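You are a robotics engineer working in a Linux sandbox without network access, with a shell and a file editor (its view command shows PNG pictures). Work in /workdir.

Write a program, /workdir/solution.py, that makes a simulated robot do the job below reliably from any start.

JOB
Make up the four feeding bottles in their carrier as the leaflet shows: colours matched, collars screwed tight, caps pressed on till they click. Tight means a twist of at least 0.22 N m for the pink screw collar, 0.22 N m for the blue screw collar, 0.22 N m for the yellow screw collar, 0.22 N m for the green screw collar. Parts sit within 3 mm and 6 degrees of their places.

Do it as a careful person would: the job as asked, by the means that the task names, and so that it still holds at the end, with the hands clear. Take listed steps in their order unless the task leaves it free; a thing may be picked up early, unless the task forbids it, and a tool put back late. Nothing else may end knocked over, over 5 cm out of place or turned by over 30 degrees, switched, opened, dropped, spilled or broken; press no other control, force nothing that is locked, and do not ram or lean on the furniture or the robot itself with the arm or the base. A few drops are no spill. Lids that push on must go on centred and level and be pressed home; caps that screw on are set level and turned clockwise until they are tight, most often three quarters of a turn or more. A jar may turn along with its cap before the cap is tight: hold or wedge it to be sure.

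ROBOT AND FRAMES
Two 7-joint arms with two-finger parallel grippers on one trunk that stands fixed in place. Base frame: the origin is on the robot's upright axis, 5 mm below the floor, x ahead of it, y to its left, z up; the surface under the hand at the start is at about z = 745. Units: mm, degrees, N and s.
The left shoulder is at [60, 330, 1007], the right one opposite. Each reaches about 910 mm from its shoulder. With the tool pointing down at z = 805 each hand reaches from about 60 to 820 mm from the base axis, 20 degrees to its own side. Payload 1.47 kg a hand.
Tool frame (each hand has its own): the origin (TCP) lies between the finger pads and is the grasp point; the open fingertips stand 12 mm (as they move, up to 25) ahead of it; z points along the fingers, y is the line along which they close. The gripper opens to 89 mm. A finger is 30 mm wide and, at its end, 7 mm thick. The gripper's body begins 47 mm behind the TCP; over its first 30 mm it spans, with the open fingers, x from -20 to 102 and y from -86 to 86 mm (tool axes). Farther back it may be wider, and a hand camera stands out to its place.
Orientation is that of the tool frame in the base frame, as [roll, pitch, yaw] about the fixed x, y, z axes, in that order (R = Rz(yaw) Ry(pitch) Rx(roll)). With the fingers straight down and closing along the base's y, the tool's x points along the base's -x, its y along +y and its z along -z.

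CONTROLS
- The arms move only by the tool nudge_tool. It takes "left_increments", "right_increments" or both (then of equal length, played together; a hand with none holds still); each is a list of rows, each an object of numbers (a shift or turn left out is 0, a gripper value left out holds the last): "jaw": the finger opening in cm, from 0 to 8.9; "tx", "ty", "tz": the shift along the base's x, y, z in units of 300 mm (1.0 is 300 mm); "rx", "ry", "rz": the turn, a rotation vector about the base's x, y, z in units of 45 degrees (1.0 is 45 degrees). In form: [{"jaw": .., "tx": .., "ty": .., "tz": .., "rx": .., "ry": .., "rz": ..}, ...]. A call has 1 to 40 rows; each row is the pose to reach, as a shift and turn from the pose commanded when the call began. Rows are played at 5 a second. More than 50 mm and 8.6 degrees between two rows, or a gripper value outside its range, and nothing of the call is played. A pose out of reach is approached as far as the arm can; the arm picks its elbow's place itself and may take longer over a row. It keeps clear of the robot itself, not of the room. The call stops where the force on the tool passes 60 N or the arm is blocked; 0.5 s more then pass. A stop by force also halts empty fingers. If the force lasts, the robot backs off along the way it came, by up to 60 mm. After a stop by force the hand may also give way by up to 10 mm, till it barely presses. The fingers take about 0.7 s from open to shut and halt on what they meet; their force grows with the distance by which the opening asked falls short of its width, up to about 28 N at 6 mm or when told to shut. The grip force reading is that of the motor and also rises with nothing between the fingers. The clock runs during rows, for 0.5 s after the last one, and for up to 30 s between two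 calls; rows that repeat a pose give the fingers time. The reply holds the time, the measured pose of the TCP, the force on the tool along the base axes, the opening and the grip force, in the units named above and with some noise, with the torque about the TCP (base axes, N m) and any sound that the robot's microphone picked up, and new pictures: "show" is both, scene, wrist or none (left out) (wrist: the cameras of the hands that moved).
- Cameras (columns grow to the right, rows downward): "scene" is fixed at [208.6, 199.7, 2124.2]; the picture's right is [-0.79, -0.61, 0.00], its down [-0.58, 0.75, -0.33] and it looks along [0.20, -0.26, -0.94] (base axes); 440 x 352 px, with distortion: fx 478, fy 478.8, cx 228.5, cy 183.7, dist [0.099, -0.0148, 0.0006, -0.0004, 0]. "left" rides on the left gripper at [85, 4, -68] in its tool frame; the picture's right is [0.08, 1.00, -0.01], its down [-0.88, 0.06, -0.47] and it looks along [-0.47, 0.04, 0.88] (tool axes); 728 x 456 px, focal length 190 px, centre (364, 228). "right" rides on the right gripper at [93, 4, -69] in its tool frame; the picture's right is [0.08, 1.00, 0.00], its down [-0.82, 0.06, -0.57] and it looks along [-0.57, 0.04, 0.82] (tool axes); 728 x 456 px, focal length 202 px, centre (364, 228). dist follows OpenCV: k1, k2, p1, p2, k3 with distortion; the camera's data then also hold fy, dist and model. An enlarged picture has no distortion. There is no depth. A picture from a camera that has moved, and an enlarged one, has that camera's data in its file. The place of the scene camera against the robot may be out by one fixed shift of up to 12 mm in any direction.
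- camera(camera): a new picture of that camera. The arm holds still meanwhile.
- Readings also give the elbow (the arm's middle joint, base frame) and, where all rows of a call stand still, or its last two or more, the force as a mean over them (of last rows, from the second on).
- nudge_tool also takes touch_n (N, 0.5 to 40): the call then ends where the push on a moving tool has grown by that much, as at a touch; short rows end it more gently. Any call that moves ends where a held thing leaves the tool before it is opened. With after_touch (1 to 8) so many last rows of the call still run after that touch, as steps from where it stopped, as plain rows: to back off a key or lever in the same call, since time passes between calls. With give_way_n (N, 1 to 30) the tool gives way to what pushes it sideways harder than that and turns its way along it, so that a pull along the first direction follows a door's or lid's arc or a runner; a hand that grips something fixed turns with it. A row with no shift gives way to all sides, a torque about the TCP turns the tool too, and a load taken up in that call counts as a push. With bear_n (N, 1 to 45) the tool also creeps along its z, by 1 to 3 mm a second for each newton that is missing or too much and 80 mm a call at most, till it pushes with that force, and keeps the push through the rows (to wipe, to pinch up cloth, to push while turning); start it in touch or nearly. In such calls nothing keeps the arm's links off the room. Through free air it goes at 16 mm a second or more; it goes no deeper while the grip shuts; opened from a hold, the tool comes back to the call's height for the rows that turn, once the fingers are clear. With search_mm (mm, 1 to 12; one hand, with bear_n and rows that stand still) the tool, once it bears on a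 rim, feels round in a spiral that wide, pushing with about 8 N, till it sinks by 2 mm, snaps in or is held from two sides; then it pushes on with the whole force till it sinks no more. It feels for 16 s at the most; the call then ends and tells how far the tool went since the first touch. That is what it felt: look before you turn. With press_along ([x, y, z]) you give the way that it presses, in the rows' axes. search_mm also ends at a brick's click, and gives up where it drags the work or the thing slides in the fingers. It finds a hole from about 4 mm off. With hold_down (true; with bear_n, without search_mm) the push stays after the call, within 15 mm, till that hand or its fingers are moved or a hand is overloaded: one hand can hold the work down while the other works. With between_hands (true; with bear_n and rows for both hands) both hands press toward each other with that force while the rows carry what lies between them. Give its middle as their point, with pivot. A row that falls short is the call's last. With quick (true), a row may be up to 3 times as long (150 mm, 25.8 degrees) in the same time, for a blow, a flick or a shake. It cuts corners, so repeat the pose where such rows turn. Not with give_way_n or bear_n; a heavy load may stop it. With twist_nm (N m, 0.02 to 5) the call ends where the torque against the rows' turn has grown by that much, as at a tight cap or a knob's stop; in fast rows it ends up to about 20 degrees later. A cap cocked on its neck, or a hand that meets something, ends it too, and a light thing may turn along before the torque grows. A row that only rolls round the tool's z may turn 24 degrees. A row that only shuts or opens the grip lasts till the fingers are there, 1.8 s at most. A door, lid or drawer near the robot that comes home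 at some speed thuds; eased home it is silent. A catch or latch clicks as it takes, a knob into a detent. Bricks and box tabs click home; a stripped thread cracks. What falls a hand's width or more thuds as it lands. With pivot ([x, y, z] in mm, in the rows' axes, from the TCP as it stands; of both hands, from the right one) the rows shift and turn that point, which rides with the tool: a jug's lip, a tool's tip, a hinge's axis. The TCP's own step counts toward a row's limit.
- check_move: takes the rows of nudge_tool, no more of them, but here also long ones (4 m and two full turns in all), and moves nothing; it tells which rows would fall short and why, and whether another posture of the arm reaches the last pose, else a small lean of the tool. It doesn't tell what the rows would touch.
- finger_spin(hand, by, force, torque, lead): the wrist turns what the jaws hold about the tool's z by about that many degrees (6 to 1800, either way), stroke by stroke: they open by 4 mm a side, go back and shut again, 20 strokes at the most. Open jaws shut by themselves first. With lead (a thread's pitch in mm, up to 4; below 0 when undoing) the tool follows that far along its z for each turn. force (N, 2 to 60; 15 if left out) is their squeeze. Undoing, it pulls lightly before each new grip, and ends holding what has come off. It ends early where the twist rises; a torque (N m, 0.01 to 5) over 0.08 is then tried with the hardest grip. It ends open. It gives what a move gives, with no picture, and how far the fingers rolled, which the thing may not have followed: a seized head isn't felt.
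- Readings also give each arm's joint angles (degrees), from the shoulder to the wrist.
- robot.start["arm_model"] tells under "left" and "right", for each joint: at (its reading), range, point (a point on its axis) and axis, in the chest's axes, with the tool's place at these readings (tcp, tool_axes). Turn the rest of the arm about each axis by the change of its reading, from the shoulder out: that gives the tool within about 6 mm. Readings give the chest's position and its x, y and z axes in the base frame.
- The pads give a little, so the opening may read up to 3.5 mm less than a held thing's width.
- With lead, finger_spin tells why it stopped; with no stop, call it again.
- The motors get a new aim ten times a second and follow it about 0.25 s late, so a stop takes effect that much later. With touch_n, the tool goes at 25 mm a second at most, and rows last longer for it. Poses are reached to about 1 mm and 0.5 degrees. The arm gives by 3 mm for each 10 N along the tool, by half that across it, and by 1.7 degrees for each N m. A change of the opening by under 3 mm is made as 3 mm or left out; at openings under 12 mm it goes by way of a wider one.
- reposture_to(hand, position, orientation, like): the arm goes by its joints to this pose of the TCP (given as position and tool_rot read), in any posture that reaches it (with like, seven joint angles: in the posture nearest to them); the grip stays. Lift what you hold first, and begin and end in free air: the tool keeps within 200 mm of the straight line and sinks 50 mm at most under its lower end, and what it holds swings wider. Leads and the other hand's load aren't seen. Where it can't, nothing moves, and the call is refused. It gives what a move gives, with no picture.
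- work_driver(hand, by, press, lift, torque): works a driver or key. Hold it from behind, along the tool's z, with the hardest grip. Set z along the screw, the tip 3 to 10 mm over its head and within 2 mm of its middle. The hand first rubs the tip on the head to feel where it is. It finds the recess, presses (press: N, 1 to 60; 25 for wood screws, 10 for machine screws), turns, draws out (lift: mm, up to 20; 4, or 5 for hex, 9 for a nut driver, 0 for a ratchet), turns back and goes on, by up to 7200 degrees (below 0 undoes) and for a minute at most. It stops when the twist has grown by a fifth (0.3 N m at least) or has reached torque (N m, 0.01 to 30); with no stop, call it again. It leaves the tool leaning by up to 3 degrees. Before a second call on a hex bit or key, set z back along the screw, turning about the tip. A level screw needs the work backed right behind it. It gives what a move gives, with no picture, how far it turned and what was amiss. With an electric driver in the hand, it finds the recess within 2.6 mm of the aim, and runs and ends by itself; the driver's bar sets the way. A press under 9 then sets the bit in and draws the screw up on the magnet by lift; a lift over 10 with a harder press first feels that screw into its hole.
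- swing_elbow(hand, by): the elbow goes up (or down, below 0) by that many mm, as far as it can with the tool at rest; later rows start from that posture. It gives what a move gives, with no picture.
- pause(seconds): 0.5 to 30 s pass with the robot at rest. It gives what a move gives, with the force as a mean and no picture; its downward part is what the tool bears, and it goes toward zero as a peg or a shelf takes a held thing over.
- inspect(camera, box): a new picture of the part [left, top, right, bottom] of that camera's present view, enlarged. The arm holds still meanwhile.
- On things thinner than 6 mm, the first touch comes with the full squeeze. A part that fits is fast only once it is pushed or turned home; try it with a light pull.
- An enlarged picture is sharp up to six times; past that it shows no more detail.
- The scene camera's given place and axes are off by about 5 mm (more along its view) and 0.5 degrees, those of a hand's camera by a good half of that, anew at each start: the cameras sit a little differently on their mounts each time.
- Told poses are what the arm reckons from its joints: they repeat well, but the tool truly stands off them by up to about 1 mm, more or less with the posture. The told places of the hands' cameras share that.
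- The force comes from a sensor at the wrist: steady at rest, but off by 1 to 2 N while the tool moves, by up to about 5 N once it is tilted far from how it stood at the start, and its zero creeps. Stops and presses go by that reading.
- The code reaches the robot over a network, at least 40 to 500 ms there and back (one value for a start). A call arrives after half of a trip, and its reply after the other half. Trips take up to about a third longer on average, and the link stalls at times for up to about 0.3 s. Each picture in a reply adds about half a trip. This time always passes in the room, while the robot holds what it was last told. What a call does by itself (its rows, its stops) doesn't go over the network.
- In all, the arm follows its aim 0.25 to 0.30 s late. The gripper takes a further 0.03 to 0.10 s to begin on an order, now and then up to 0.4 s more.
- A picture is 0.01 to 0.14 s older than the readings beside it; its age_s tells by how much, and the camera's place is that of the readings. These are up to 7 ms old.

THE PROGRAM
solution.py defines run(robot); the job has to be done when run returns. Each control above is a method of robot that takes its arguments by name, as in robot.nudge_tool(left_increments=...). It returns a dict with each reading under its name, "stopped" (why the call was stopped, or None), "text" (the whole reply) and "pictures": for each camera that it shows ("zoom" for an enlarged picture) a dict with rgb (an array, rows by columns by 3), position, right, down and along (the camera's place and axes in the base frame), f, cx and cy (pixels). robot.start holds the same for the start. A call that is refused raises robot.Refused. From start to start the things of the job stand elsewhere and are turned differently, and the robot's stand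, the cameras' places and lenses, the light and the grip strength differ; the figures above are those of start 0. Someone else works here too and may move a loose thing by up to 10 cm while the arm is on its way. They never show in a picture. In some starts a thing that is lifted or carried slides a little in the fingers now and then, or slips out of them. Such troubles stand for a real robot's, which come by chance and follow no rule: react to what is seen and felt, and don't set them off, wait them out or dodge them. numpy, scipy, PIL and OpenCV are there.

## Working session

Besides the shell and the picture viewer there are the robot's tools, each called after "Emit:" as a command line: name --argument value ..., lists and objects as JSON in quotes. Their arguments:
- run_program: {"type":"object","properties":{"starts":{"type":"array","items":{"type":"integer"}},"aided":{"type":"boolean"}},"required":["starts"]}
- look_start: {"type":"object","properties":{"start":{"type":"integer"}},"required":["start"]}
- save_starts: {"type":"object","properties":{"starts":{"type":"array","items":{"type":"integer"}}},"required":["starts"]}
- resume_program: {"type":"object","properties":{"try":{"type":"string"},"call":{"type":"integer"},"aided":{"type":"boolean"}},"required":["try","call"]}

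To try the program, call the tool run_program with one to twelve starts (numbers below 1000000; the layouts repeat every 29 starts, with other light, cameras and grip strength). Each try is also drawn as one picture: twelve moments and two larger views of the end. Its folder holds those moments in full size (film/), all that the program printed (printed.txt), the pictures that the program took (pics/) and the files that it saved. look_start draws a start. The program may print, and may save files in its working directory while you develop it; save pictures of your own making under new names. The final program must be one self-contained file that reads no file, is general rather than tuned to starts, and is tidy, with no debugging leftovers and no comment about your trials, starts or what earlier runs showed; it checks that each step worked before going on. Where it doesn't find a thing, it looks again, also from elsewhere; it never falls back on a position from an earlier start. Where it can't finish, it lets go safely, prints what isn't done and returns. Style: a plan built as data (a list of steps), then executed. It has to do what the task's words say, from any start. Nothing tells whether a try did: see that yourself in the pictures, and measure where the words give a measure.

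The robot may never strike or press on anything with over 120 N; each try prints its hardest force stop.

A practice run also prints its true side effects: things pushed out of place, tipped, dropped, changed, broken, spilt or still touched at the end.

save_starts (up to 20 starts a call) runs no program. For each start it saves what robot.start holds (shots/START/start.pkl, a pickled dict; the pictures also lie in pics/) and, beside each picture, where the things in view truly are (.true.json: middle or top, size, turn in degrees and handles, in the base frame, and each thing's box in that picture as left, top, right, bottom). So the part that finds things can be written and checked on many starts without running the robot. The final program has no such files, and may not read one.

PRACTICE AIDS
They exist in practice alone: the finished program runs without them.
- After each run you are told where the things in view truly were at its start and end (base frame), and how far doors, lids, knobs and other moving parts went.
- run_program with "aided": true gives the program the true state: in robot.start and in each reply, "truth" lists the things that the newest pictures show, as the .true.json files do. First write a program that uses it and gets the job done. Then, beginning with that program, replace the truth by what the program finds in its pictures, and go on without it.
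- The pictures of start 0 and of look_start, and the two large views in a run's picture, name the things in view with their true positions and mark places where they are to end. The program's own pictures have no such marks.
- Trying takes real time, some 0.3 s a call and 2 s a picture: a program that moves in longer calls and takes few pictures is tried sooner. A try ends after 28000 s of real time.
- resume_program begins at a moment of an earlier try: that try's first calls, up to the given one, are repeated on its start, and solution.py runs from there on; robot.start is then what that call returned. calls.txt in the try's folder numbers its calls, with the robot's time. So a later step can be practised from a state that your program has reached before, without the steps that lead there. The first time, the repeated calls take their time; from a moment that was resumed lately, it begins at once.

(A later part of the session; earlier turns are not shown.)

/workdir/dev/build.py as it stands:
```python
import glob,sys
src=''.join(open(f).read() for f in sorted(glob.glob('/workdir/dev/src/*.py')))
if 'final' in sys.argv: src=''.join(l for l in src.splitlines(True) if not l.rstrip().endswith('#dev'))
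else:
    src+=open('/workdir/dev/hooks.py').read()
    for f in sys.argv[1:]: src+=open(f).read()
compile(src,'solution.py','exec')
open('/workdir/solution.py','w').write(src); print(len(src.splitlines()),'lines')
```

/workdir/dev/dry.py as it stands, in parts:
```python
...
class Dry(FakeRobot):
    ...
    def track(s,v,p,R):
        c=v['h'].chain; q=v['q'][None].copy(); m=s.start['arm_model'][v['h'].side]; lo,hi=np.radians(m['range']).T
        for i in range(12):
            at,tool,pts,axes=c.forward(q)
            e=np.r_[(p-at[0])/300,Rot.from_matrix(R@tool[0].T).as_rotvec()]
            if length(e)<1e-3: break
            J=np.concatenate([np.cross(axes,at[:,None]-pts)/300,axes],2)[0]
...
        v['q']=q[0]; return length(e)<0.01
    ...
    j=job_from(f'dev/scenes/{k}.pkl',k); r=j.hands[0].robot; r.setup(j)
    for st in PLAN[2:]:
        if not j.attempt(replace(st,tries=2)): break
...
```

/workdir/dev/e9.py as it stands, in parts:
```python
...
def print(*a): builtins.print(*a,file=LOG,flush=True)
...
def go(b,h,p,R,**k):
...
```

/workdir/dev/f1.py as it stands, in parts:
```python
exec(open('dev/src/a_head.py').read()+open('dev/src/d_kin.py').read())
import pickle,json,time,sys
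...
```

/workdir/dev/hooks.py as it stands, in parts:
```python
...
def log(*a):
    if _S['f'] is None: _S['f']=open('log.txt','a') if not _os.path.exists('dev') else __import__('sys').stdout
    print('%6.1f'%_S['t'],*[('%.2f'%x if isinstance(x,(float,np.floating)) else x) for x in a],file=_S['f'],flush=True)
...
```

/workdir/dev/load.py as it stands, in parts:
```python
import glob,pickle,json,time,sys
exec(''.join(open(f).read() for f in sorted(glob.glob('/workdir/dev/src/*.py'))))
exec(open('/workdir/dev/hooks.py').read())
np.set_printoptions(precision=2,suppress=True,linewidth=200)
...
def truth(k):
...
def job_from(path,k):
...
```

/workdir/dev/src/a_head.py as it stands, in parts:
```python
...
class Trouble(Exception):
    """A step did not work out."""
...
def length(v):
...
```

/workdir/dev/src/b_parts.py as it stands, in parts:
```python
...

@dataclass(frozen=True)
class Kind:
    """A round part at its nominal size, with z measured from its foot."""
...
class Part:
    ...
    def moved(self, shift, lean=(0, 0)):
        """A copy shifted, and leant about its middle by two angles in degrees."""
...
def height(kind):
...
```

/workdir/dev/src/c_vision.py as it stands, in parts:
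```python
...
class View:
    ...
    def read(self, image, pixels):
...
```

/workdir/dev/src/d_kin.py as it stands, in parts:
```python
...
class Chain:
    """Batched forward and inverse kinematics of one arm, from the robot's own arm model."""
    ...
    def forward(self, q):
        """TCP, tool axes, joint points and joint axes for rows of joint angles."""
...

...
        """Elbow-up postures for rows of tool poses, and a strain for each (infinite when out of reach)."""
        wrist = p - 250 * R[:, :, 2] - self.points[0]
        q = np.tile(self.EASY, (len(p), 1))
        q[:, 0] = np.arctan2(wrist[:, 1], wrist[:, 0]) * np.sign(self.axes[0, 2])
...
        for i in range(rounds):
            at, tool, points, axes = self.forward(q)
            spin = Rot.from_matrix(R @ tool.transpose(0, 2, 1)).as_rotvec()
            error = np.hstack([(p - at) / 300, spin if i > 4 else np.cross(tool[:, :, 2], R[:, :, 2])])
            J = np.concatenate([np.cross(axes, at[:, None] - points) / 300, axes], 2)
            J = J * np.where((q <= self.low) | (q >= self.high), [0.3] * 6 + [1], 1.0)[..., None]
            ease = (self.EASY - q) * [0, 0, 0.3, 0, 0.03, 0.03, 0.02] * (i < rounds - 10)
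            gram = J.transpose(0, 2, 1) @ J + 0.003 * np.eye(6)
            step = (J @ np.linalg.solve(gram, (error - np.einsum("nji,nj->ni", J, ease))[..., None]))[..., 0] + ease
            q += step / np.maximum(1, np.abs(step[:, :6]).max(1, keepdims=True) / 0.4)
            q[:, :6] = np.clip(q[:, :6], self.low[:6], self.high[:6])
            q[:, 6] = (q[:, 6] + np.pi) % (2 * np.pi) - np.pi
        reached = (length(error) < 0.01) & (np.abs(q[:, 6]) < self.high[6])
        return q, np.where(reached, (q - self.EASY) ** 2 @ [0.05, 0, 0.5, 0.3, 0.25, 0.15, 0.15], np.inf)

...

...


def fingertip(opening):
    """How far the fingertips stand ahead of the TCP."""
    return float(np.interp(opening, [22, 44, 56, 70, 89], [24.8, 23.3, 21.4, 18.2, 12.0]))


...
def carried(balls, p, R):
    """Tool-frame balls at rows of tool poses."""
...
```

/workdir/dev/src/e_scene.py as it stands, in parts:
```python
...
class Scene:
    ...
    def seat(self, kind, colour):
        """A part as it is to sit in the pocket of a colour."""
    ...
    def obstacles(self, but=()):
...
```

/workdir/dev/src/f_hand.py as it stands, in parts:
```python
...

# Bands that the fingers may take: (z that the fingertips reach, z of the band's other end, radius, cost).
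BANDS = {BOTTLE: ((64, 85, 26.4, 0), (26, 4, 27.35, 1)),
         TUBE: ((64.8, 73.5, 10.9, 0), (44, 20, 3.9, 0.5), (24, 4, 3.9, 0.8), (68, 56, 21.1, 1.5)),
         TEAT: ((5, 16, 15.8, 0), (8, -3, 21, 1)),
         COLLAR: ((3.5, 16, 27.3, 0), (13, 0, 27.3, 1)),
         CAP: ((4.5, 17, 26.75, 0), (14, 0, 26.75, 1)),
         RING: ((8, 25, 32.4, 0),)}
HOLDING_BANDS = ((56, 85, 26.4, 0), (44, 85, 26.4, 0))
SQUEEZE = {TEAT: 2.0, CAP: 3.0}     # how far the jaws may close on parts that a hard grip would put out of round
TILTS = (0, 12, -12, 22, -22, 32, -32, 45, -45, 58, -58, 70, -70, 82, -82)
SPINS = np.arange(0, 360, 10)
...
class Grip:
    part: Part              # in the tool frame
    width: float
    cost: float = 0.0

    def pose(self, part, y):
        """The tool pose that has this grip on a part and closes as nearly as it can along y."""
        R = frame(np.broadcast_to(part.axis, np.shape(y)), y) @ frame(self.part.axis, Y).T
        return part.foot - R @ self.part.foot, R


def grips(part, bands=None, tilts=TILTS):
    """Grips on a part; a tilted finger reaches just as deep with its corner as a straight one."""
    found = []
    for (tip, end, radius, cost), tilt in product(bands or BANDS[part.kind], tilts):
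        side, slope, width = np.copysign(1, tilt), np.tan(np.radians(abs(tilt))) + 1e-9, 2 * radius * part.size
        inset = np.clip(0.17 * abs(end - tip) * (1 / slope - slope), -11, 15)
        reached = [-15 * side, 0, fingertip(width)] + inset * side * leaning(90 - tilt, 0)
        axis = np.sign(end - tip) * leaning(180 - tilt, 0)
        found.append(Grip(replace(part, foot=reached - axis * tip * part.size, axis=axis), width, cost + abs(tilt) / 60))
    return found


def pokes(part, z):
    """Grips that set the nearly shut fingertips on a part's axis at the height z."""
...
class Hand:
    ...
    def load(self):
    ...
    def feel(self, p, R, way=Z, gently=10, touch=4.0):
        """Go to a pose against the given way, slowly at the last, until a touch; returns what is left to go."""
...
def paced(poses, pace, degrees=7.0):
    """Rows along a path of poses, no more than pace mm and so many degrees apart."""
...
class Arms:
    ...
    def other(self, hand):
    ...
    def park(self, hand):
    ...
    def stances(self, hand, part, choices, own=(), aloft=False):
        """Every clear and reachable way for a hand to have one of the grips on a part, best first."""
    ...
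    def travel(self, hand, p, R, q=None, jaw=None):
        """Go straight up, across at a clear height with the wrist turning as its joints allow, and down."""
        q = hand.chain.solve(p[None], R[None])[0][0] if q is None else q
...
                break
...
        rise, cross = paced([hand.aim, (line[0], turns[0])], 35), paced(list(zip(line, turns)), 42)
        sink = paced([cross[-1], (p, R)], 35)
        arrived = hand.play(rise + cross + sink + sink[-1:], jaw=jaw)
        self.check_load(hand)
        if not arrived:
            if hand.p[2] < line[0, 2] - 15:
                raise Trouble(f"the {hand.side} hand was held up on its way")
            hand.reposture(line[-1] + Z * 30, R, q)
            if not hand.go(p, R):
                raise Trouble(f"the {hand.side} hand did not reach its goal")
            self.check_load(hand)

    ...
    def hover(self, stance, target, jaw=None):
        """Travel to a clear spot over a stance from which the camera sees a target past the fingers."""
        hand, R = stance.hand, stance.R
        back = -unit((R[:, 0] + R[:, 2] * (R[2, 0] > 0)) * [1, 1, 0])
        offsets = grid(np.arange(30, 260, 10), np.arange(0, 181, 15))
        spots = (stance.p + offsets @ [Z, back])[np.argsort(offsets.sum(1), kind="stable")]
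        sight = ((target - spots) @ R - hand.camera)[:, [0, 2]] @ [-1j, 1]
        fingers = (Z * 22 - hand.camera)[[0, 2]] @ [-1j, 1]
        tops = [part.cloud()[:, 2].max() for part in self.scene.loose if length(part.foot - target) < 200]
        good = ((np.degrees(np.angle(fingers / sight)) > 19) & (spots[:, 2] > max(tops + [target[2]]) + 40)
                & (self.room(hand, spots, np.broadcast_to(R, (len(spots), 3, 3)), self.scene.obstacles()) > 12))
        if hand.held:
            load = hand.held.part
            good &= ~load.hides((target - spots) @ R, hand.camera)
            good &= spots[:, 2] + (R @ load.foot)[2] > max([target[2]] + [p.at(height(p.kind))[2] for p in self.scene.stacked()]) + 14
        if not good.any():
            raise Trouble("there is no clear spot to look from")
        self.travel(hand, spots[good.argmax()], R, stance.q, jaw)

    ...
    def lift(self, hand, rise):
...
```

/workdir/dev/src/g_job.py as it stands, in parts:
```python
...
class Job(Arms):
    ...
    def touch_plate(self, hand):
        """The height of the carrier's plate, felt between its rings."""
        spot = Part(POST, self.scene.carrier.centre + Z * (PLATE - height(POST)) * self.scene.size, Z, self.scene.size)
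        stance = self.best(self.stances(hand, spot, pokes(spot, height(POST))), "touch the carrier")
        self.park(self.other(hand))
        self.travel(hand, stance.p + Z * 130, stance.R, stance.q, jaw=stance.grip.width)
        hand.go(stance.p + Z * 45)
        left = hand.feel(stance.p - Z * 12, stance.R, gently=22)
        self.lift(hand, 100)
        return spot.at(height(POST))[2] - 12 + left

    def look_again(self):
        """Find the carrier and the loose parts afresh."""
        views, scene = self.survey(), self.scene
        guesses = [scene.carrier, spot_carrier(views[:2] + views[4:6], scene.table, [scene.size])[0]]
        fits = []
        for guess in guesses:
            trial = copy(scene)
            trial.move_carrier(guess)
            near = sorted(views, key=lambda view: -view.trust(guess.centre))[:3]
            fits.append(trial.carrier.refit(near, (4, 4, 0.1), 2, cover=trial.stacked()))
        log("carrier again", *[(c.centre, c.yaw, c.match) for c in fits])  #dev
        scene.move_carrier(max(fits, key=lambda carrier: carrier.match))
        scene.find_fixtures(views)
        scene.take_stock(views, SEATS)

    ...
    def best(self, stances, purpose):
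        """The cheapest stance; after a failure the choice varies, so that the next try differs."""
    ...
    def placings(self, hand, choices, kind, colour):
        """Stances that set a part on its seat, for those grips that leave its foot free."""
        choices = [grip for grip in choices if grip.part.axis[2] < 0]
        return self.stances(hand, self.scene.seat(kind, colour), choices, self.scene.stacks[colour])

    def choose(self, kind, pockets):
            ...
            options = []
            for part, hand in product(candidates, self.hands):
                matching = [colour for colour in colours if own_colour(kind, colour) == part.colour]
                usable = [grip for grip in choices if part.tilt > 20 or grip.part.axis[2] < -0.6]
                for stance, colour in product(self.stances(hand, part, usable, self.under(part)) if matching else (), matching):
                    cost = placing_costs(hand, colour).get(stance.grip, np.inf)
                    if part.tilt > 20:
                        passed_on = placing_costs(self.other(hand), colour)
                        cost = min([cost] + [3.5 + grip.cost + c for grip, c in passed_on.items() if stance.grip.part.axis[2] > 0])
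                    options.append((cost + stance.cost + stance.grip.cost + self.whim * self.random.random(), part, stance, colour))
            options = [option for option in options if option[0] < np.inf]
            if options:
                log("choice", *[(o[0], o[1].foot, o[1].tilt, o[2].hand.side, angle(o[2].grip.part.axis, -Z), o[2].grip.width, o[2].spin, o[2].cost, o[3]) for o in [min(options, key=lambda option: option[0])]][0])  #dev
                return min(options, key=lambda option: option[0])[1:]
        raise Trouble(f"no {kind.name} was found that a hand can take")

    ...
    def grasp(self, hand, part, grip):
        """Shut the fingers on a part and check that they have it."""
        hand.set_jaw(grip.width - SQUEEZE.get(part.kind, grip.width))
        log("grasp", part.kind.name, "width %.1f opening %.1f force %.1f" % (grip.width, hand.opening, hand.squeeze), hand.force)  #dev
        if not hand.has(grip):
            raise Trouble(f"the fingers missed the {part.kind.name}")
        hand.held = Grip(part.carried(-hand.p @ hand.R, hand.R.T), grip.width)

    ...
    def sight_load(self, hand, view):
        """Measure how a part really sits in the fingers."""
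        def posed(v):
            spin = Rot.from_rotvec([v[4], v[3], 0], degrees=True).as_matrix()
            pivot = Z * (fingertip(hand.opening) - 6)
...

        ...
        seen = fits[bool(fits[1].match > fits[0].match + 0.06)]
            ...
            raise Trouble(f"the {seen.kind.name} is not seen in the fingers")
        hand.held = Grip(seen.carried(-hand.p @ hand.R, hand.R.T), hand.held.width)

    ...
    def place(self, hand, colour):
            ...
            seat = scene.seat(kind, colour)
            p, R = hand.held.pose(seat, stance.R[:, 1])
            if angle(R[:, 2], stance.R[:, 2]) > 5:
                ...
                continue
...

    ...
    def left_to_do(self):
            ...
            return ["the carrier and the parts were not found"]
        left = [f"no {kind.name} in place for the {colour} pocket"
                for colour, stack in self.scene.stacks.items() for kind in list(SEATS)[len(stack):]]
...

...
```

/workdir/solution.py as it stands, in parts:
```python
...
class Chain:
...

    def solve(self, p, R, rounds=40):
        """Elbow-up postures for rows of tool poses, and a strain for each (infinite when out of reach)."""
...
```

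```bash
cd /workdir && python3 - <<'EOF'
import re
def sub(f,a,b,n=1):
    s=open(f).read(); assert s.count(a)>=1,(f,a); open(f,'w').write(s.replace(a,b) if n==0 else s.replace(a,b,n))
f='dev/src/d_kin.py'
sub(f,'''    def solve(self, p, R, rounds=40):''','''    def solve(self, p, R, near=None, rounds=40):''')
sub(f,'''np.sign(self.axes[0, 2])
''','''np.sign(self.axes[0, 2])
        q = q if near is None else np.array(near)
''')
sub(f,'''

def fingertip(''','''
    def swing(self, p, R, near):
        """Poses between two tool poses, as the joints would go from the postures near the given ones."""
        def blend(pair):
            return np.linspace(*pair, 25)

        line, axes, _, _ = self.forward(blend(self.solve(p, R, near, 20)[0]))
        amiss = Rot.from_matrix(R @ axes[[0, -1]].transpose(0, 2, 1)).as_rotvec()
        return line + blend(p - line[[0, -1]]), Rot.from_rotvec(blend(amiss)).as_matrix() @ axes


def fingertip(''')
f='dev/src/f_hand.py'
s=open(f).read()
a=s.index('        share = np.linspace(0, 1, 25)[:, None]'); b=s.index('        rise, cross = paced(')
s=s[:a]+'''        around, routes = self.scene and self.scene.obstacles(), []
        for level in max(hand.aim[0][2], p[2]) + np.arange(0, 200, 15):
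            ends = np.array([[*hand.aim[0][:2], level], [*p[:2], level]])
            line, turns = hand.chain.swing(ends, np.array([hand.aim[1], R]), [hand.q, q])
            line[:, 2] = np.maximum(line[:, 2], level)
            routes.append((self.room(hand, line, turns, around).min() if around else np.inf, line, turns))
            if routes[-1][0] > 12:
                break
        room, line, turns = max(routes, key=lambda route: route[0])
        if room < 3:
            raise Trouble(f"the {hand.side} hand has no clear way")
'''+s[b:]
s=s.replace("np.arange(0, 121, 15))","np.arange(0, 181, 15))")
open(f,'w').write(s)
f='dev/dry.py'
sub(f,"q[0]=np.clip(q[0]+J@np.linalg.solve(J.T@J+1e-3*np.eye(6),e),lo,hi)","ea=(Chain.EASY-q[0])*np.array([0,0,.3,0,.03,.03,.02])*(i<2); q[0]=np.clip(q[0]+ea+J@np.linalg.solve(J.T@J+1e-3*np.eye(6),e-J.T@ea),lo,hi)")
sub('dev/hooks.py',"open('log.txt' if not _os.path.exists('dev') else '/dev/stdout','a')","open('log.txt','a') if not _os.path.exists('dev') else __import__('sys').stdout")
EOF
cat > dev/ed.py <<'EOF'
def sub(f,a,b,n=1):
    f=f if '/' in f else [x for x in __import__('glob').glob('/workdir/dev/src/*.py') if x.split('/')[-1].startswith(f)][0]
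    s=open(f).read(); assert s.count(a)>=1,('missing',f,a); assert n==0 or s.count(a)==n,('many',f,a); open(f,'w').write(s.replace(a,b))
def between(f,a,b,new):
    f=f if '/' in f else [x for x in __import__('glob').glob('/workdir/dev/src/*.py') if x.split('/')[-1].startswith(f)][0]
    s=open(f).read(); assert s.count(a)==1,(f,a,s.count(a)); i=s.index(a); j=s.index(b,i) if b else len(s); open(f,'w').write(s[:i]+new+s[j:])
EOF
cat > dev/dry.sh <<'EOF'
export OMP_NUM_THREADS=1
timeout 560 python3 dev/dry.py $1 > /tmp/d1.txt 2>&1 & timeout 560 python3 dev/dry.py $2 > /tmp/d2.txt 2>&1; wait
cat /tmp/d1.txt /tmp/d2.txt | awk '!($2=="choice" && $3<2.5) && !($2=="twist" && $4<3.5) && $2!="press"' | cut -c1-170
EOF
bash dev/dry.sh "1 5 7 8" "14 17 18 19 23"
```

```text
===== 1
   0.0 slide Carrier(centre=array([713.65, -65.8 , 741.7 ]), yaw=np.float64(-103.77823133712191), size=np.float64(1.05972248193806), match=0.0) Carrier(centre=array([673.
 432.1 twist pink 3.72 left [-0.   -0.98 -0.17] [723.88  -1.11 830.14] [   5.02   68.74    7.98   59.26   80.85   73.09 -126.28] turner tilt 32.00 8
 502.7 twist blue 4.13 right [ 0.    0.98 -0.17] [ 720.86 -113.51  830.14] [  -6.01   66.17    7.94   63.79   74.82   81.24 -128.65] turner tilt 32.00 6
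left 0 sim 841 calls 315 pics 74 cpu 36
===== 5
 154.3 choice 7.58 [754.28 481.66 809.41] 135.98 left 110.00 43.56 0 1.39 green
 173.1 handover [ 474.08   -0.62 1052.43] [-0.32 -0.83 -0.46] [ 470.    -41.17 1071.82] [ 0.    0.77 -0.64] [ 14.72   9.68   0.68 108.08  63.16  82.31  79.81] [ 18.23  -8
left 0 sim 829 calls 317 pics 74 cpu 39
===== 7
 162.4 choice 6.44 [ 642.1  -164.08  756.65] 81.67 right 110.00 43.57 0 0.26 blue
 181.6 handover [ 474.08    0.64 1046.05] [-0.32  0.83 -0.46] [ 470.     41.19 1065.45] [ 0.   -0.77 -0.64] [ 14.73  10.02   0.7  108.57  63.28  81.89  79.09] [ 18.33  -8
 181.6 !!! unreachable right [ 599.66 -146.6  1046.05] [-0.44  0.18 -0.88] [  8.16  52.16  10.34  27.22  10.66 123.03  42.78]
 183.6    short right [ 474.08    0.64 1046.05] [ 592.98 -148.76 1042.32] 68.49
 183.6    reposture right [ 474.08    0.64 1076.05] [  8.16  52.16  10.34  27.22  10.66 123.03  42.78] [ 14.73  10.02   0.7  108.57  63.28  81.89  79.09]
left 0 sim 829 calls 317 pics 74 cpu 39
===== 8
put in a vent tube: no tube was found that a hand can take
 210.9 TROUBLE put in a vent tube no tube was found that a hand can take
 218.0 STEP put in a vent tube 1 cpu 127
put in a vent tube: no tube was found that a hand can take
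 218.0 TROUBLE put in a vent tube no tube was found that a hand can take
left 21 sim 218 calls 82 pics 21 cpu 13
===== 14
 135.8 choice 4.76 [851.17 477.59 827.82] 179.47 left 148.00 8.23 170 0.13 green
 148.8 handover [ 471.51   20.64 1034.77] [-0.18 -0.97 -0.18] [ 470.    -51.87 1056.76] [ 0.    0.94 -0.34] [  9.01   7.95   0.82 122.49  81.56  83.92  69.01] [ 10.22  -5
put in a vent tube: no tube was found that a hand can take
 252.8 TROUBLE put in a vent tube no tube was found that a hand can take
 259.9 STEP put in a vent tube 1 cpu 17
put in a vent tube: no tube was found that a hand can take
 259.9 TROUBLE put in a vent tube no tube was found that a hand can take
left 21 sim 260 calls 93 pics 23 cpu 17
===== 17
 130.8 choice 4.21 [713.41 363.4  817.29] 157.35 left 180.00 7.98 150 0.20 blue
 144.0 handover [ 470.     17.69 1031.89] [ 0. -1. -0.] [ 470.    -53.16 1031.89] [ 0.  1. -0.] [  9.72   5.52   0.63 132.84  97.71  83.12   1.18] [  4.21   4.7    0.55 1
left 0 sim 830 calls 318 pics 74 cpu 39
===== 18
left 0 sim 815 calls 314 pics 72 cpu 37
===== 19
left 0 sim 818 calls 311 pics 72 cpu 34
===== 23
   0.0 slide Carrier(centre=array([706.84,  92.69, 746.05]), yaw=np.float64(24.49647443515054), size=np.float64(0.9914532836165497), match=0.0) Carrier(centre=array([666.
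 398.7 twist green 3.72 right [ 0.    0.98 -0.17] [717.32  34.49 830.08] [   8.25   68.71    7.93   59.33   82.87   70.6  -126.37] turner tilt 32.00 8
 473.7 twist blue 4.12 left [-0.   -1.   -0.05] [707.   143.32 827.62] [ -10.22   68.02    8.42   65.43   77.3    87.8  -132.7 ] turner tilt 32.00 6
left 0 sim 807 calls 312 pics 74 cpu 35
```

```bash
cd /workdir && python3 dev/build.py
```

```text
1722 lines
```

Emit:
run_program --starts '[0,7,23]'

```text
start 0: the program ran to its end; ended at 538 s after 179 calls; force stops 0; side effects: none; picture: runs/013_start0/film.png
truly, at the start (base frame, mm): bottle carrier middle [597.0, -92.0, 764.0], turned -107.0 degrees; pink feeding bottle middle [685.0, 91.0, 808.0], turned 176.0 degrees; vent tube middle [678.0, 184.0, 790.0], turned -57.0 degrees; latex teat middle [547.0, 180.0, 770.0], turned 160.0 degrees; blue feeding bottle middle [642.0, -289.0, 808.0], turned -137.0 degrees; vent tube middle [628.0, 132.0, 790.0], turned -80.0 degrees; latex teat middle [468.0, 119.0, 770.0], turned -125.0 degrees; yellow feeding bottle middle [686.0, 255.0, 808.0], turned 19.0 degrees; vent tube middle [657.0, -408.0, 764.0], turned -23.0 degrees; latex teat middle [519.0, -357.0, 770.0], turned 152.0 degrees; green feeding bottle middle [631.0, -509.0, 808.0], turned 166.0 degrees; vent tube middle [569.0, -410.0, 790.0], turned 117.0 degrees; latex teat middle [403.0, -407.0, 770.0], turned -157.0 degrees; pink screw collar middle [529.0, -291.0, 762.0], turned -56.0 degrees; teat cap middle [616.0, 210.0, 771.0], turned -95.0 degrees; blue screw collar middle [531.0, 276.0, 762.0], turned 90.0 degrees
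truly, at the end (base frame, mm): bottle carrier middle [597.0, -92.0, 764.0], turned -107.0 degrees; pink feeding bottle middle [685.0, 91.0, 808.0], turned 176.0 degrees; vent tube middle [678.0, 184.0, 790.0], turned -57.0 degrees; latex teat middle [547.0, 180.0, 770.0], turned 160.0 degrees; blue feeding bottle middle [642.0, -289.0, 808.0], turned -137.0 degrees; vent tube middle [628.0, 132.0, 790.0], turned -80.0 degrees; latex teat middle [468.0, 119.0, 770.0], turned -125.0 degrees; yellow feeding bottle middle [686.0, 255.0, 808.0], turned 19.0 degrees; vent tube middle [657.0, -408.0, 764.0], turned -23.0 degrees; latex teat middle [519.0, -357.0, 770.0], turned 152.0 degrees; green feeding bottle middle [631.0, -509.0, 808.0], turned 166.0 degrees; vent tube middle [569.0, -410.0, 790.0], turned 117.0 degrees; latex teat middle [403.0, -407.0, 770.0], turned -157.0 degrees; pink screw collar middle [529.0, -291.0, 762.0], turned -56.0 degrees; teat cap middle [616.0, 210.0, 771.0], turned -95.0 degrees; blue screw collar middle [531.0, 276.0, 762.0], turned 90.0 degrees
find the carrier and the parts: no hand can touch the carrier
find the carrier and the parts: no hand can touch the carrier
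find the carrier and the parts: no hand can touch the carrier
find the carrier and the parts: no hand can touch the carrier
find the carrier and the parts: no hand can touch the carrier
Not done: no bottle in place for the pink pocket
Not done: no tube in place for the pink pocket
Not done: no teat in place for the pink pocket
Not done: no collar in place for the pink pocket
Not done: no cap in place for the pink pocket
Not done: no bottle in place for the blue pocket
Not done: no tube in place for the blue pocket
Not done: no teat in place for the blue pocket
Not done: no collar in place for the blue pocket
Not done: no cap in place for the blue pocket
Not done: no bottle in place for the green pocket
Not done: no tube in place for the green pocket
Not done: no teat in place for the green pocket
Not done: no collar in place for the green pocket
Not done: no cap in place for the green pocket
Not done: no bottle in place for the yellow pocket
Not done: no tube in place for the yellow pocket
Not done: no teat in place for the yellow pocket
Not done: no collar in place for the yellow pocket
Not done: no cap in place for the yellow pocket
Not done: the pink collar is not tight
Not done: the blue collar is not tight
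Not done: the green collar is not tight
Not done: the yellow collar is not tight
Not done: the pink bottle's cap has not clicked
Not done: the blue bottle's cap has not clicked
Not done: the green bottle's cap has not clicked
Not done: the yellow bottle's cap has not clicked

start 7: the program ran to its end; ended at 483 s after 179 calls; force stops 0; side effects: none; picture: runs/013_start7/film.png
truly, at the start (base frame, mm): bottle carrier middle [578.0, 61.0, 759.0], turned -176.0 degrees; pink feeding bottle middle [761.0, -222.0, 798.0], turned -101.0 degrees; vent tube middle [665.0, 364.0, 759.0], turned -144.0 degrees; latex teat middle [529.0, 319.0, 765.0], turned -126.0 degrees; blue feeding bottle middle [636.0, 450.0, 802.0], turned -53.0 degrees; vent tube middle [584.0, 301.0, 784.0], turned -174.0 degrees; latex teat middle [437.0, 295.0, 765.0], turned -79.0 degrees; yellow feeding bottle middle [641.0, 263.0, 802.0], turned -67.0 degrees; vent tube middle [607.0, -148.0, 763.0], turned -112.0 degrees; latex teat middle [476.0, -228.0, 765.0], turned 87.0 degrees; green feeding bottle middle [620.0, -291.0, 802.0], turned -149.0 degrees; vent tube middle [556.0, -258.0, 784.0], turned 167.0 degrees; latex teat middle [394.0, -297.0, 765.0], turned -43.0 degrees; pink screw collar middle [448.0, -140.0, 757.0], turned 180.0 degrees; teat cap middle [573.0, 373.0, 766.0], turned 121.0 degrees; blue screw collar middle [506.0, 415.0, 757.0], turned 2.0 degrees
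truly, at the end (base frame, mm): bottle carrier middle [578.0, 61.0, 759.0], turned -176.0 degrees; pink feeding bottle middle [761.0, -222.0, 798.0], turned -101.0 degrees; vent tube middle [665.0, 364.0, 759.0], turned -144.0 degrees; latex teat middle [529.0, 319.0, 765.0], turned -126.0 degrees; blue feeding bottle middle [636.0, 450.0, 802.0], turned -53.0 degrees; vent tube middle [584.0, 301.0, 784.0], turned -174.0 degrees; latex teat middle [437.0, 295.0, 765.0], turned -79.0 degrees; yellow feeding bottle middle [641.0, 263.0, 802.0], turned -67.0 degrees; vent tube middle [607.0, -148.0, 763.0], turned -112.0 degrees; latex teat middle [476.0, -228.0, 765.0], turned 87.0 degrees; green feeding bottle middle [620.0, -291.0, 802.0], turned -149.0 degrees; vent tube middle [556.0, -258.0, 784.0], turned 167.0 degrees; latex teat middle [394.0, -297.0, 765.0], turned -43.0 degrees; pink screw collar middle [448.0, -140.0, 757.0], turned 180.0 degrees; teat cap middle [573.0, 373.0, 766.0], turned 121.0 degrees; blue screw collar middle [506.0, 415.0, 757.0], turned 2.0 degrees
find the carrier and the parts: no hand can touch the carrier
find the carrier and the parts: no hand can touch the carrier
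find the carrier and the parts: no hand can touch the carrier
find the carrier and the parts: no hand can touch the carrier
find the carrier and the parts: no hand can touch the carrier
Not done: no bottle in place for the pink pocket
Not done: no tube in place for the pink pocket
Not done: no teat in place for the pink pocket
Not done: no collar in place for the pink pocket
Not done: no cap in place for the pink pocket
Not done: no bottle in place for the blue pocket
Not done: no tube in place for the blue pocket
Not done: no teat in place for the blue pocket
Not done: no collar in place for the blue pocket
Not done: no cap in place for the blue pocket
Not done: no bottle in place for the green pocket
Not done: no tube in place for the green pocket
Not done: no teat in place for the green pocket
Not done: no collar in place for the green pocket
Not done: no cap in place for the green pocket
Not done: no bottle in place for the yellow pocket
Not done: no tube in place for the yellow pocket
Not done: no teat in place for the yellow pocket
Not done: no collar in place for the yellow pocket
Not done: no cap in place for the yellow pocket
Not done: the pink collar is not tight
Not done: the blue collar is not tight
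Not done: the green collar is not tight
Not done: the yellow collar is not tight
Not done: the pink bottle's cap has not clicked
Not done: the blue bottle's cap has not clicked
Not done: the green bottle's cap has not clicked
Not done: the yellow bottle's cap has not clicked

start 23: the program ran to its end; ended at 526 s after 179 calls; force stops 0; side effects: none; picture: runs/013_start23/film.png
truly, at the start (base frame, mm): bottle carrier middle [707.0, 93.0, 762.0], turned 24.0 degrees; pink feeding bottle middle [700.0, 526.0, 803.0], turned 50.0 degrees; vent tube middle [691.0, 420.0, 786.0], turned 105.0 degrees; latex teat middle [584.0, 400.0, 767.0], turned -55.0 degrees; blue feeding bottle middle [757.0, -82.0, 803.0], turned 153.0 degrees; vent tube middle [656.0, 379.0, 786.0], turned -81.0 degrees; latex teat middle [509.0, 369.0, 767.0], turned -141.0 degrees; yellow feeding bottle middle [819.0, -216.0, 803.0], turned 23.0 degrees; vent tube middle [795.0, -157.0, 786.0], turned 19.0 degrees; latex teat middle [679.0, -227.0, 767.0], turned -143.0 degrees; green feeding bottle middle [727.0, 361.0, 803.0], turned 94.0 degrees; vent tube middle [749.0, -216.0, 786.0], turned 137.0 degrees; latex teat middle [640.0, -268.0, 767.0], turned -166.0 degrees; pink screw collar middle [562.0, 485.0, 760.0], turned 20.0 degrees; teat cap middle [638.0, 455.0, 769.0], turned 88.0 degrees; blue screw collar middle [514.0, 431.0, 760.0], turned 49.0 degrees
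truly, at the end (base frame, mm): bottle carrier middle [707.0, 93.0, 762.0], turned 24.0 degrees; pink feeding bottle middle [700.0, 526.0, 803.0], turned 50.0 degrees; vent tube middle [691.0, 420.0, 786.0], turned 105.0 degrees; latex teat middle [584.0, 400.0, 767.0], turned -55.0 degrees; blue feeding bottle middle [757.0, -82.0, 803.0], turned 153.0 degrees; vent tube middle [656.0, 379.0, 786.0], turned -81.0 degrees; latex teat middle [509.0, 369.0, 767.0], turned -141.0 degrees; yellow feeding bottle middle [819.0, -216.0, 803.0], turned 23.0 degrees; vent tube middle [795.0, -157.0, 786.0], turned 19.0 degrees; latex teat middle [679.0, -227.0, 767.0], turned -143.0 degrees; green feeding bottle middle [727.0, 361.0, 803.0], turned 94.0 degrees; vent tube middle [749.0, -216.0, 786.0], turned 137.0 degrees; latex teat middle [640.0, -268.0, 767.0], turned -166.0 degrees; pink screw collar middle [562.0, 485.0, 760.0], turned 20.0 degrees; teat cap middle [638.0, 455.0, 769.0], turned 88.0 degrees; blue screw collar middle [514.0, 431.0, 760.0], turned 49.0 degrees
find the carrier and the parts: no hand can touch the carrier
find the carrier and the parts: no hand can touch the carrier
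find the carrier and the parts: no hand can touch the carrier
find the carrier and the parts: no hand can touch the carrier
find the carrier and the parts: no hand can touch the carrier
Not done: no bottle in place for the pink pocket
Not done: no tube in place for the pink pocket
Not done: no teat in place for the pink pocket
Not done: no collar in place for the pink pocket
Not done: no cap in place for the pink pocket
Not done: no bottle in place for the blue pocket
Not done: no tube in place for the blue pocket
Not done: no teat in place for the blue pocket
Not done: no collar in place for the blue pocket
Not done: no cap in place for the blue pocket
Not done: no bottle in place for the green pocket
Not done: no tube in place for the green pocket
Not done: no teat in place for the green pocket
Not done: no collar in place for the green pocket
Not done: no cap in place for the green pocket
Not done: no bottle in place for the yellow pocket
Not done: no tube in place for the yellow pocket
Not done: no teat in place for the yellow pocket
Not done: no collar in place for the yellow pocket
Not done: no cap in place for the yellow pocket
Not done: the pink collar is not tight
Not done: the blue collar is not tight
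Not done: the green collar is not tight
Not done: the yellow collar is not tight
Not done: the pink bottle's cap has not clicked
Not done: the blue bottle's cap has not clicked
Not done: the green bottle's cap has not clicked
Not done: the yellow bottle's cap has not clicked
```

```bash
cd /workdir && python3 - <<'EOF'
exec(open('dev/ed.py').read())
between('g','        spot = Part(POST','    def look_again','''        spot = Part(POST, self.scene.carrier.centre + Z * (PLATE + 3 - height(POST)) * self.scene.size, Z, self.scene.size)
        stance = self.best(self.stances(hand, spot, pokes(spot, height(POST))), "touch the carrier")
        self.park(self.other(hand))
        self.travel(hand, stance.p + Z * 130, stance.R, stance.q, jaw=stance.grip.width)
        hand.go(stance.p + Z * 45)
        left = hand.feel(stance.p - Z * 15, stance.R, gently=22)
        self.lift(hand, 100)
        return spot.at(height(POST))[2] - 15 + left

''')
between('g','        left = [f"no {kind.name} in place','@dataclass(frozen=True)\nclass Step','''        lacks = {colour: [f"no {kind.name}" for kind in list(SEATS)[len(stack):]]
                 + ["not screwed tight"] * (colour not in self.tight) + ["not clicked shut"] * (colour not in self.clicked)
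                 for colour, stack in self.scene.stacks.items()}
        return [f"the {colour} pocket ({', '.join(items)})" for colour, items in lacks.items() if items]


''')
sub('dev/dry.py',"    for st in PLAN[2:]:","    for h in j.hands: j.touch_plate(h)\n    for st in PLAN[2:]:")
EOF
head -30 runs/013_start0/log.txt | cut -c1-200; cat > /tmp/t.py <<'EOF'
exec(open('/workdir/dev/load.py').read())
for k in (8,14):
    j=job_from(f'dev/scenes/{k}.pkl',k); sc=j.scene
    print(k,sc.table,sc.size,sc.trays,sc.leaflet)
    for p in sc.loose:
        if p.kind is TUBE:
            near=[(q.kind.name,q.middle) for q in sc.loose if q is not p and length((q.middle-p.middle)[:2])<80]
            print(p.foot,p.axis,p.tilt,[len(j.stances(h,p,grips(p))) for h in j.hands],near)
    print([(t['centre'],t['foot_top_z']) for t in truth(k) if 'tube' in t['name']])
EOF
python3 /tmp/t.py
```

```text
   0.0 STEP 0 unfold the arms 0 cpu 0
   1.3    reposture right [ 450.  -329.9 1052.1] [-59.1 -28.   47.4 119.7  20.4  80.8 161.3] [  0.  15.   0. 100.   0.  70.   0.]
   7.7    reposture left [ 449.8  330.1 1052.1] [  19.3  -18.2  -16.6  120.6   -5.1   76.9 -175.4] [  0.  15.   0. 100.   0.  70.   0.]
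  12.0 STEP 1 find the carrier and the parts 0 cpu 0
  87.2 stock bottle yellow [685.7 254.9 807.9] tilt 0 match 0.54
  87.2 stock bottle blue [ 641.6 -289.4  808.8] tilt 0 match 0.44
  87.2 stock bottle green [ 630.8 -508.   808.8] tilt 0 match 0.43
  87.2 stock bottle pink [684.5  91.3 807.2] tilt 0 match 0.37
  87.2 missing []
  87.2 TROUBLE find the carrier and the parts no hand can touch the carrier
 112.6 STEP 2 find the carrier and the parts 1 cpu 28
 194.4 stock bottle yellow [686.2 255.  807.8] tilt 0 match 0.50
 194.4 stock bottle blue [ 641.7 -289.6  808.8] tilt 0 match 0.40
 194.4 stock bottle green [ 631.2 -508.5  808.8] tilt 0 match 0.39
 194.4 stock bottle pink [684.7  91.2 807.8] tilt 0 match 0.37
 194.4 missing []
 194.4 TROUBLE find the carrier and the parts no hand can touch the carrier
 222.2 STEP 3 find the carrier and the parts 2 cpu 58
 299.8 stock bottle yellow [686.  254.8 807.9] tilt 0 match 0.54
 299.8 stock bottle blue [ 642.  -289.5  808.2] tilt 0 match 0.48
 299.8 stock bottle green [ 630.8 -508.4  807.4] tilt 0 match 0.42
 299.8 stock bottle pink [684.9  91.1 807.2] tilt 0 match 0.35
 299.8 missing []
 299.8 TROUBLE find the carrier and the parts no hand can touch the carrier
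 323.5 STEP 4 find the carrier and the parts 3 cpu 83
 404.9 stock bottle yellow [686.1 255.1 808.1] tilt 0 match 0.49
 404.9 stock bottle blue [ 641.3 -288.9  806.8] tilt 0 match 0.41
 404.9 stock bottle green [ 631.3 -508.5  807.2] tilt 0 match 0.40
 404.9 stock bottle pink [684.5  91.5 807.6] tilt 0 match 0.32
 404.9 missing []
8 734.8925920346923 1.034620190402841 [(array([591.  , 333.  , 734.89]), np.float64(-16.0)), (array([ 537.  , -279.  ,  734.89]), np.float64(4.0))] (array([807.  , 183.  , 734.89]), np.float64(-9.0))
[617.53 302.7  740.34] [ 0.01 -0.01  1.  ] 0.7924450856871866 [280, 19] [('teat', array([569.76, 334.85, 758.97])), ('cap', array([622.52, 372.81, 761.88]))]
[ 560.64 -316.93  739.21] [0.   0.01 1.  ] 0.31956738739445983 [53, 333] [('cap', array([ 578.64, -247.69,  760.76]))]
[ 794.59 -201.5   739.44] [ 0.39 -0.89  0.25] 75.50782842571743 [0, 8] []
[776.61 301.13 741.35] [-0.93 -0.22  0.3 ] 72.41763387618677 [0, 0] []
[([740.0, 291.0, 752.0], [719.0, 785.0]), ([618.0, 301.0, 779.0], [740.0, 818.0]), ([810.0, -237.0, 750.0], [715.0, 785.0]), ([561.0, -317.0, 779.0], [740.0, 818.0])]
14 747.8784867492466 1.0550318349452201 [(array([642.  , 381.  , 747.88]), np.float64(7.0)), (array([ 654.  , -180.  ,  747.88]), np.float64(-7.0))] (array([861.  , 273.  , 747.88]), np.float64(-7.0))
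[851.17 477.59 827.82] [ 0.01 -0.   -1.  ] 179.4656917000224 [9, 0] []
[686.3  323.99 752.3 ] [-0. -0.  1.] 0.25924554904701314 [283, 0] [('cap', array([681.66, 403.56, 774.06])), ('cap', array([620.48, 306.86, 774.24]))]
[ 681.49 -224.93  752.69] [ 0.06 -0.03  1.  ] 3.8999956575219534 [40, 244] [('teat', array([ 620.04, -198.15,  771.55])), ('tube', array([ 753.96, -206.16,  766.64]))]
[ 715.87 -200.71  755.77] [ 0.95 -0.14  0.27] 74.22177045211994 [0, 0] [('tube', array([ 683.84, -226.29,  792.58])), ('bottle', array([ 758.79, -285.9 ,  810.6 ]))]
[([852.0, 477.0, 788.0], [748.0, 828.0]), ([686.0, 324.0, 792.0], [752.0, 832.0]), ([754.0, -206.0, 767.0], [731.0, 802.0]), ([685.0, -228.0, 792.0], [752.0, 832.0])]
```

```bash
cd /workdir && python3 - <<'EOF'
exec(open('dev/ed.py').read())
between('f','# Bands that the fingers may take','HOLDING_BANDS','''# Bands that the fingers may take: (z that the fingertips reach, z of the band's other end, radius, cost).
BANDS = {BOTTLE: ((64, 85, 26.4, 0), (26, 4, 27.35, 1)),
         TUBE: ((64.8, 73.5, 10.9, 0), (57, 70, 21.1, 0.3), (22, 54, 3.9, 1.5),
                (44, 20, 3.9, 0.5), (24, 4, 3.9, 0.8), (68, 56, 21.1, 1.5)),
         TEAT: ((5, 16, 15.8, 0), (8, -3, 21, 1)),
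         COLLAR: ((3.5, 16, 27.3, 0), (13, 0, 27.3, 1)),
         CAP: ((4.5, 17, 26.75, 0), (14, 0, 26.75, 1)),
         RING: ((8, 25, 32.4, 0),)}
SUNK = {BOTTLE: 26, TUBE: 62}       # how much of a seated part is inside the one below it
''')
sub('f','''    cost: float = 0.0

    def pose''','''    cost: float = 0.0
    proud: float = 0.0      # how far above its seat the part has to be let go

    def pose''')
sub('f','''        found.append(Grip(replace(part, foot=reached - axis * tip * part.size, axis=axis), width, cost + abs(tilt) / 60))''',
'''        held = replace(part, foot=reached - axis * tip * part.size, axis=axis)
        proud = max(SUNK.get(part.kind, 0) - tip, 0) * part.size if end > tip else np.inf
        found.append(Grip(held, width, cost + abs(tilt) / 60, proud))''')
sub('g','''        choices = [grip for grip in choices if grip.part.axis[2] < 0]
''','''        choices = [grip for grip in choices if grip.proud < 8]
''')
sub('g','''for grip, c in passed_on.items() if stance.grip.part.axis[2] > 0])''','''for grip, c in passed_on.items() if stance.grip.proud > 8])''')
sub('g','''hand.held = Grip(part.carried(-hand.p @ hand.R, hand.R.T), grip.width)''','''hand.held = replace(grip, part=part.carried(-hand.p @ hand.R, hand.R.T))''')
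sub('g','''hand.held = Grip(seen.carried(-hand.p @ hand.R, hand.R.T), hand.held.width)''','''hand.held = replace(hand.held, part=seen.carried(-hand.p @ hand.R, hand.R.T))''')
sub('g','''p, R = hand.held.pose(seat, stance.R[:, 1])''','''p, R = hand.held.pose(seat.moved(Z * hand.held.proud), stance.R[:, 1])''')
EOF
bash dev/dry.sh "8 7" "14 5"
```

```text
===== 8
put in a vent tube: no tube was found that a hand can take
 241.5 TROUBLE put in a vent tube no tube was found that a hand can take
 248.6 STEP put in a vent tube 1 cpu 20
put in a vent tube: no tube was found that a hand can take
 248.6 TROUBLE put in a vent tube no tube was found that a hand can take
left 4 sim 249 calls 91 pics 21 cpu 20
===== 7
 191.8 choice 6.44 [ 642.1  -164.08  756.65] 81.67 right 110.00 43.57 0 0.26 blue
 211.0 handover [ 474.08    0.64 1046.05] [-0.32  0.83 -0.46] [ 470.     41.19 1065.45] [ 0.   -0.77 -0.64] [ 14.73  10.02   0.7  108.57  63.28  81.89  79.09] [ 18.33  -8
 211.0 !!! unreachable right [ 599.66 -146.6  1046.05] [-0.44  0.18 -0.88] [  8.16  52.16  10.34  27.22  10.66 123.03  42.78]
 213.0    short right [ 474.08    0.64 1046.05] [ 592.98 -148.76 1042.32] 68.49
 213.0    reposture right [ 474.08    0.64 1076.05] [  8.16  52.16  10.34  27.22  10.66 123.03  42.78] [ 14.73  10.02   0.7  108.57  63.28  81.89  79.09]
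left 0 sim 859 calls 326 pics 74 cpu 48
===== 14
 164.8 choice 4.76 [851.17 477.59 827.82] 179.47 left 148.00 8.23 170 0.13 green
 177.8 handover [ 471.51   20.64 1034.77] [-0.18 -0.97 -0.18] [ 470.    -51.87 1056.76] [ 0.    0.94 -0.34] [  9.01   7.95   0.82 122.49  81.56  83.92  69.01] [ 10.22  -5
put in a vent tube: no tube was found that a hand can take
 281.9 TROUBLE put in a vent tube no tube was found that a hand can take
 289.0 STEP put in a vent tube 1 cpu 24
put in a vent tube: no tube was found that a hand can take
 289.0 TROUBLE put in a vent tube no tube was found that a hand can take
left 4 sim 289 calls 102 pics 23 cpu 24
===== 5
 182.6 choice 7.58 [754.28 481.66 809.41] 135.98 left 110.00 43.56 0 1.39 green
 201.4 handover [ 474.08   -0.62 1052.43] [-0.32 -0.83 -0.46] [ 470.    -41.17 1071.82] [ 0.    0.77 -0.64] [ 14.72   9.68   0.68 108.08  63.16  82.31  79.81] [ 18.23  -8
left 0 sim 857 calls 326 pics 74 cpu 47
```

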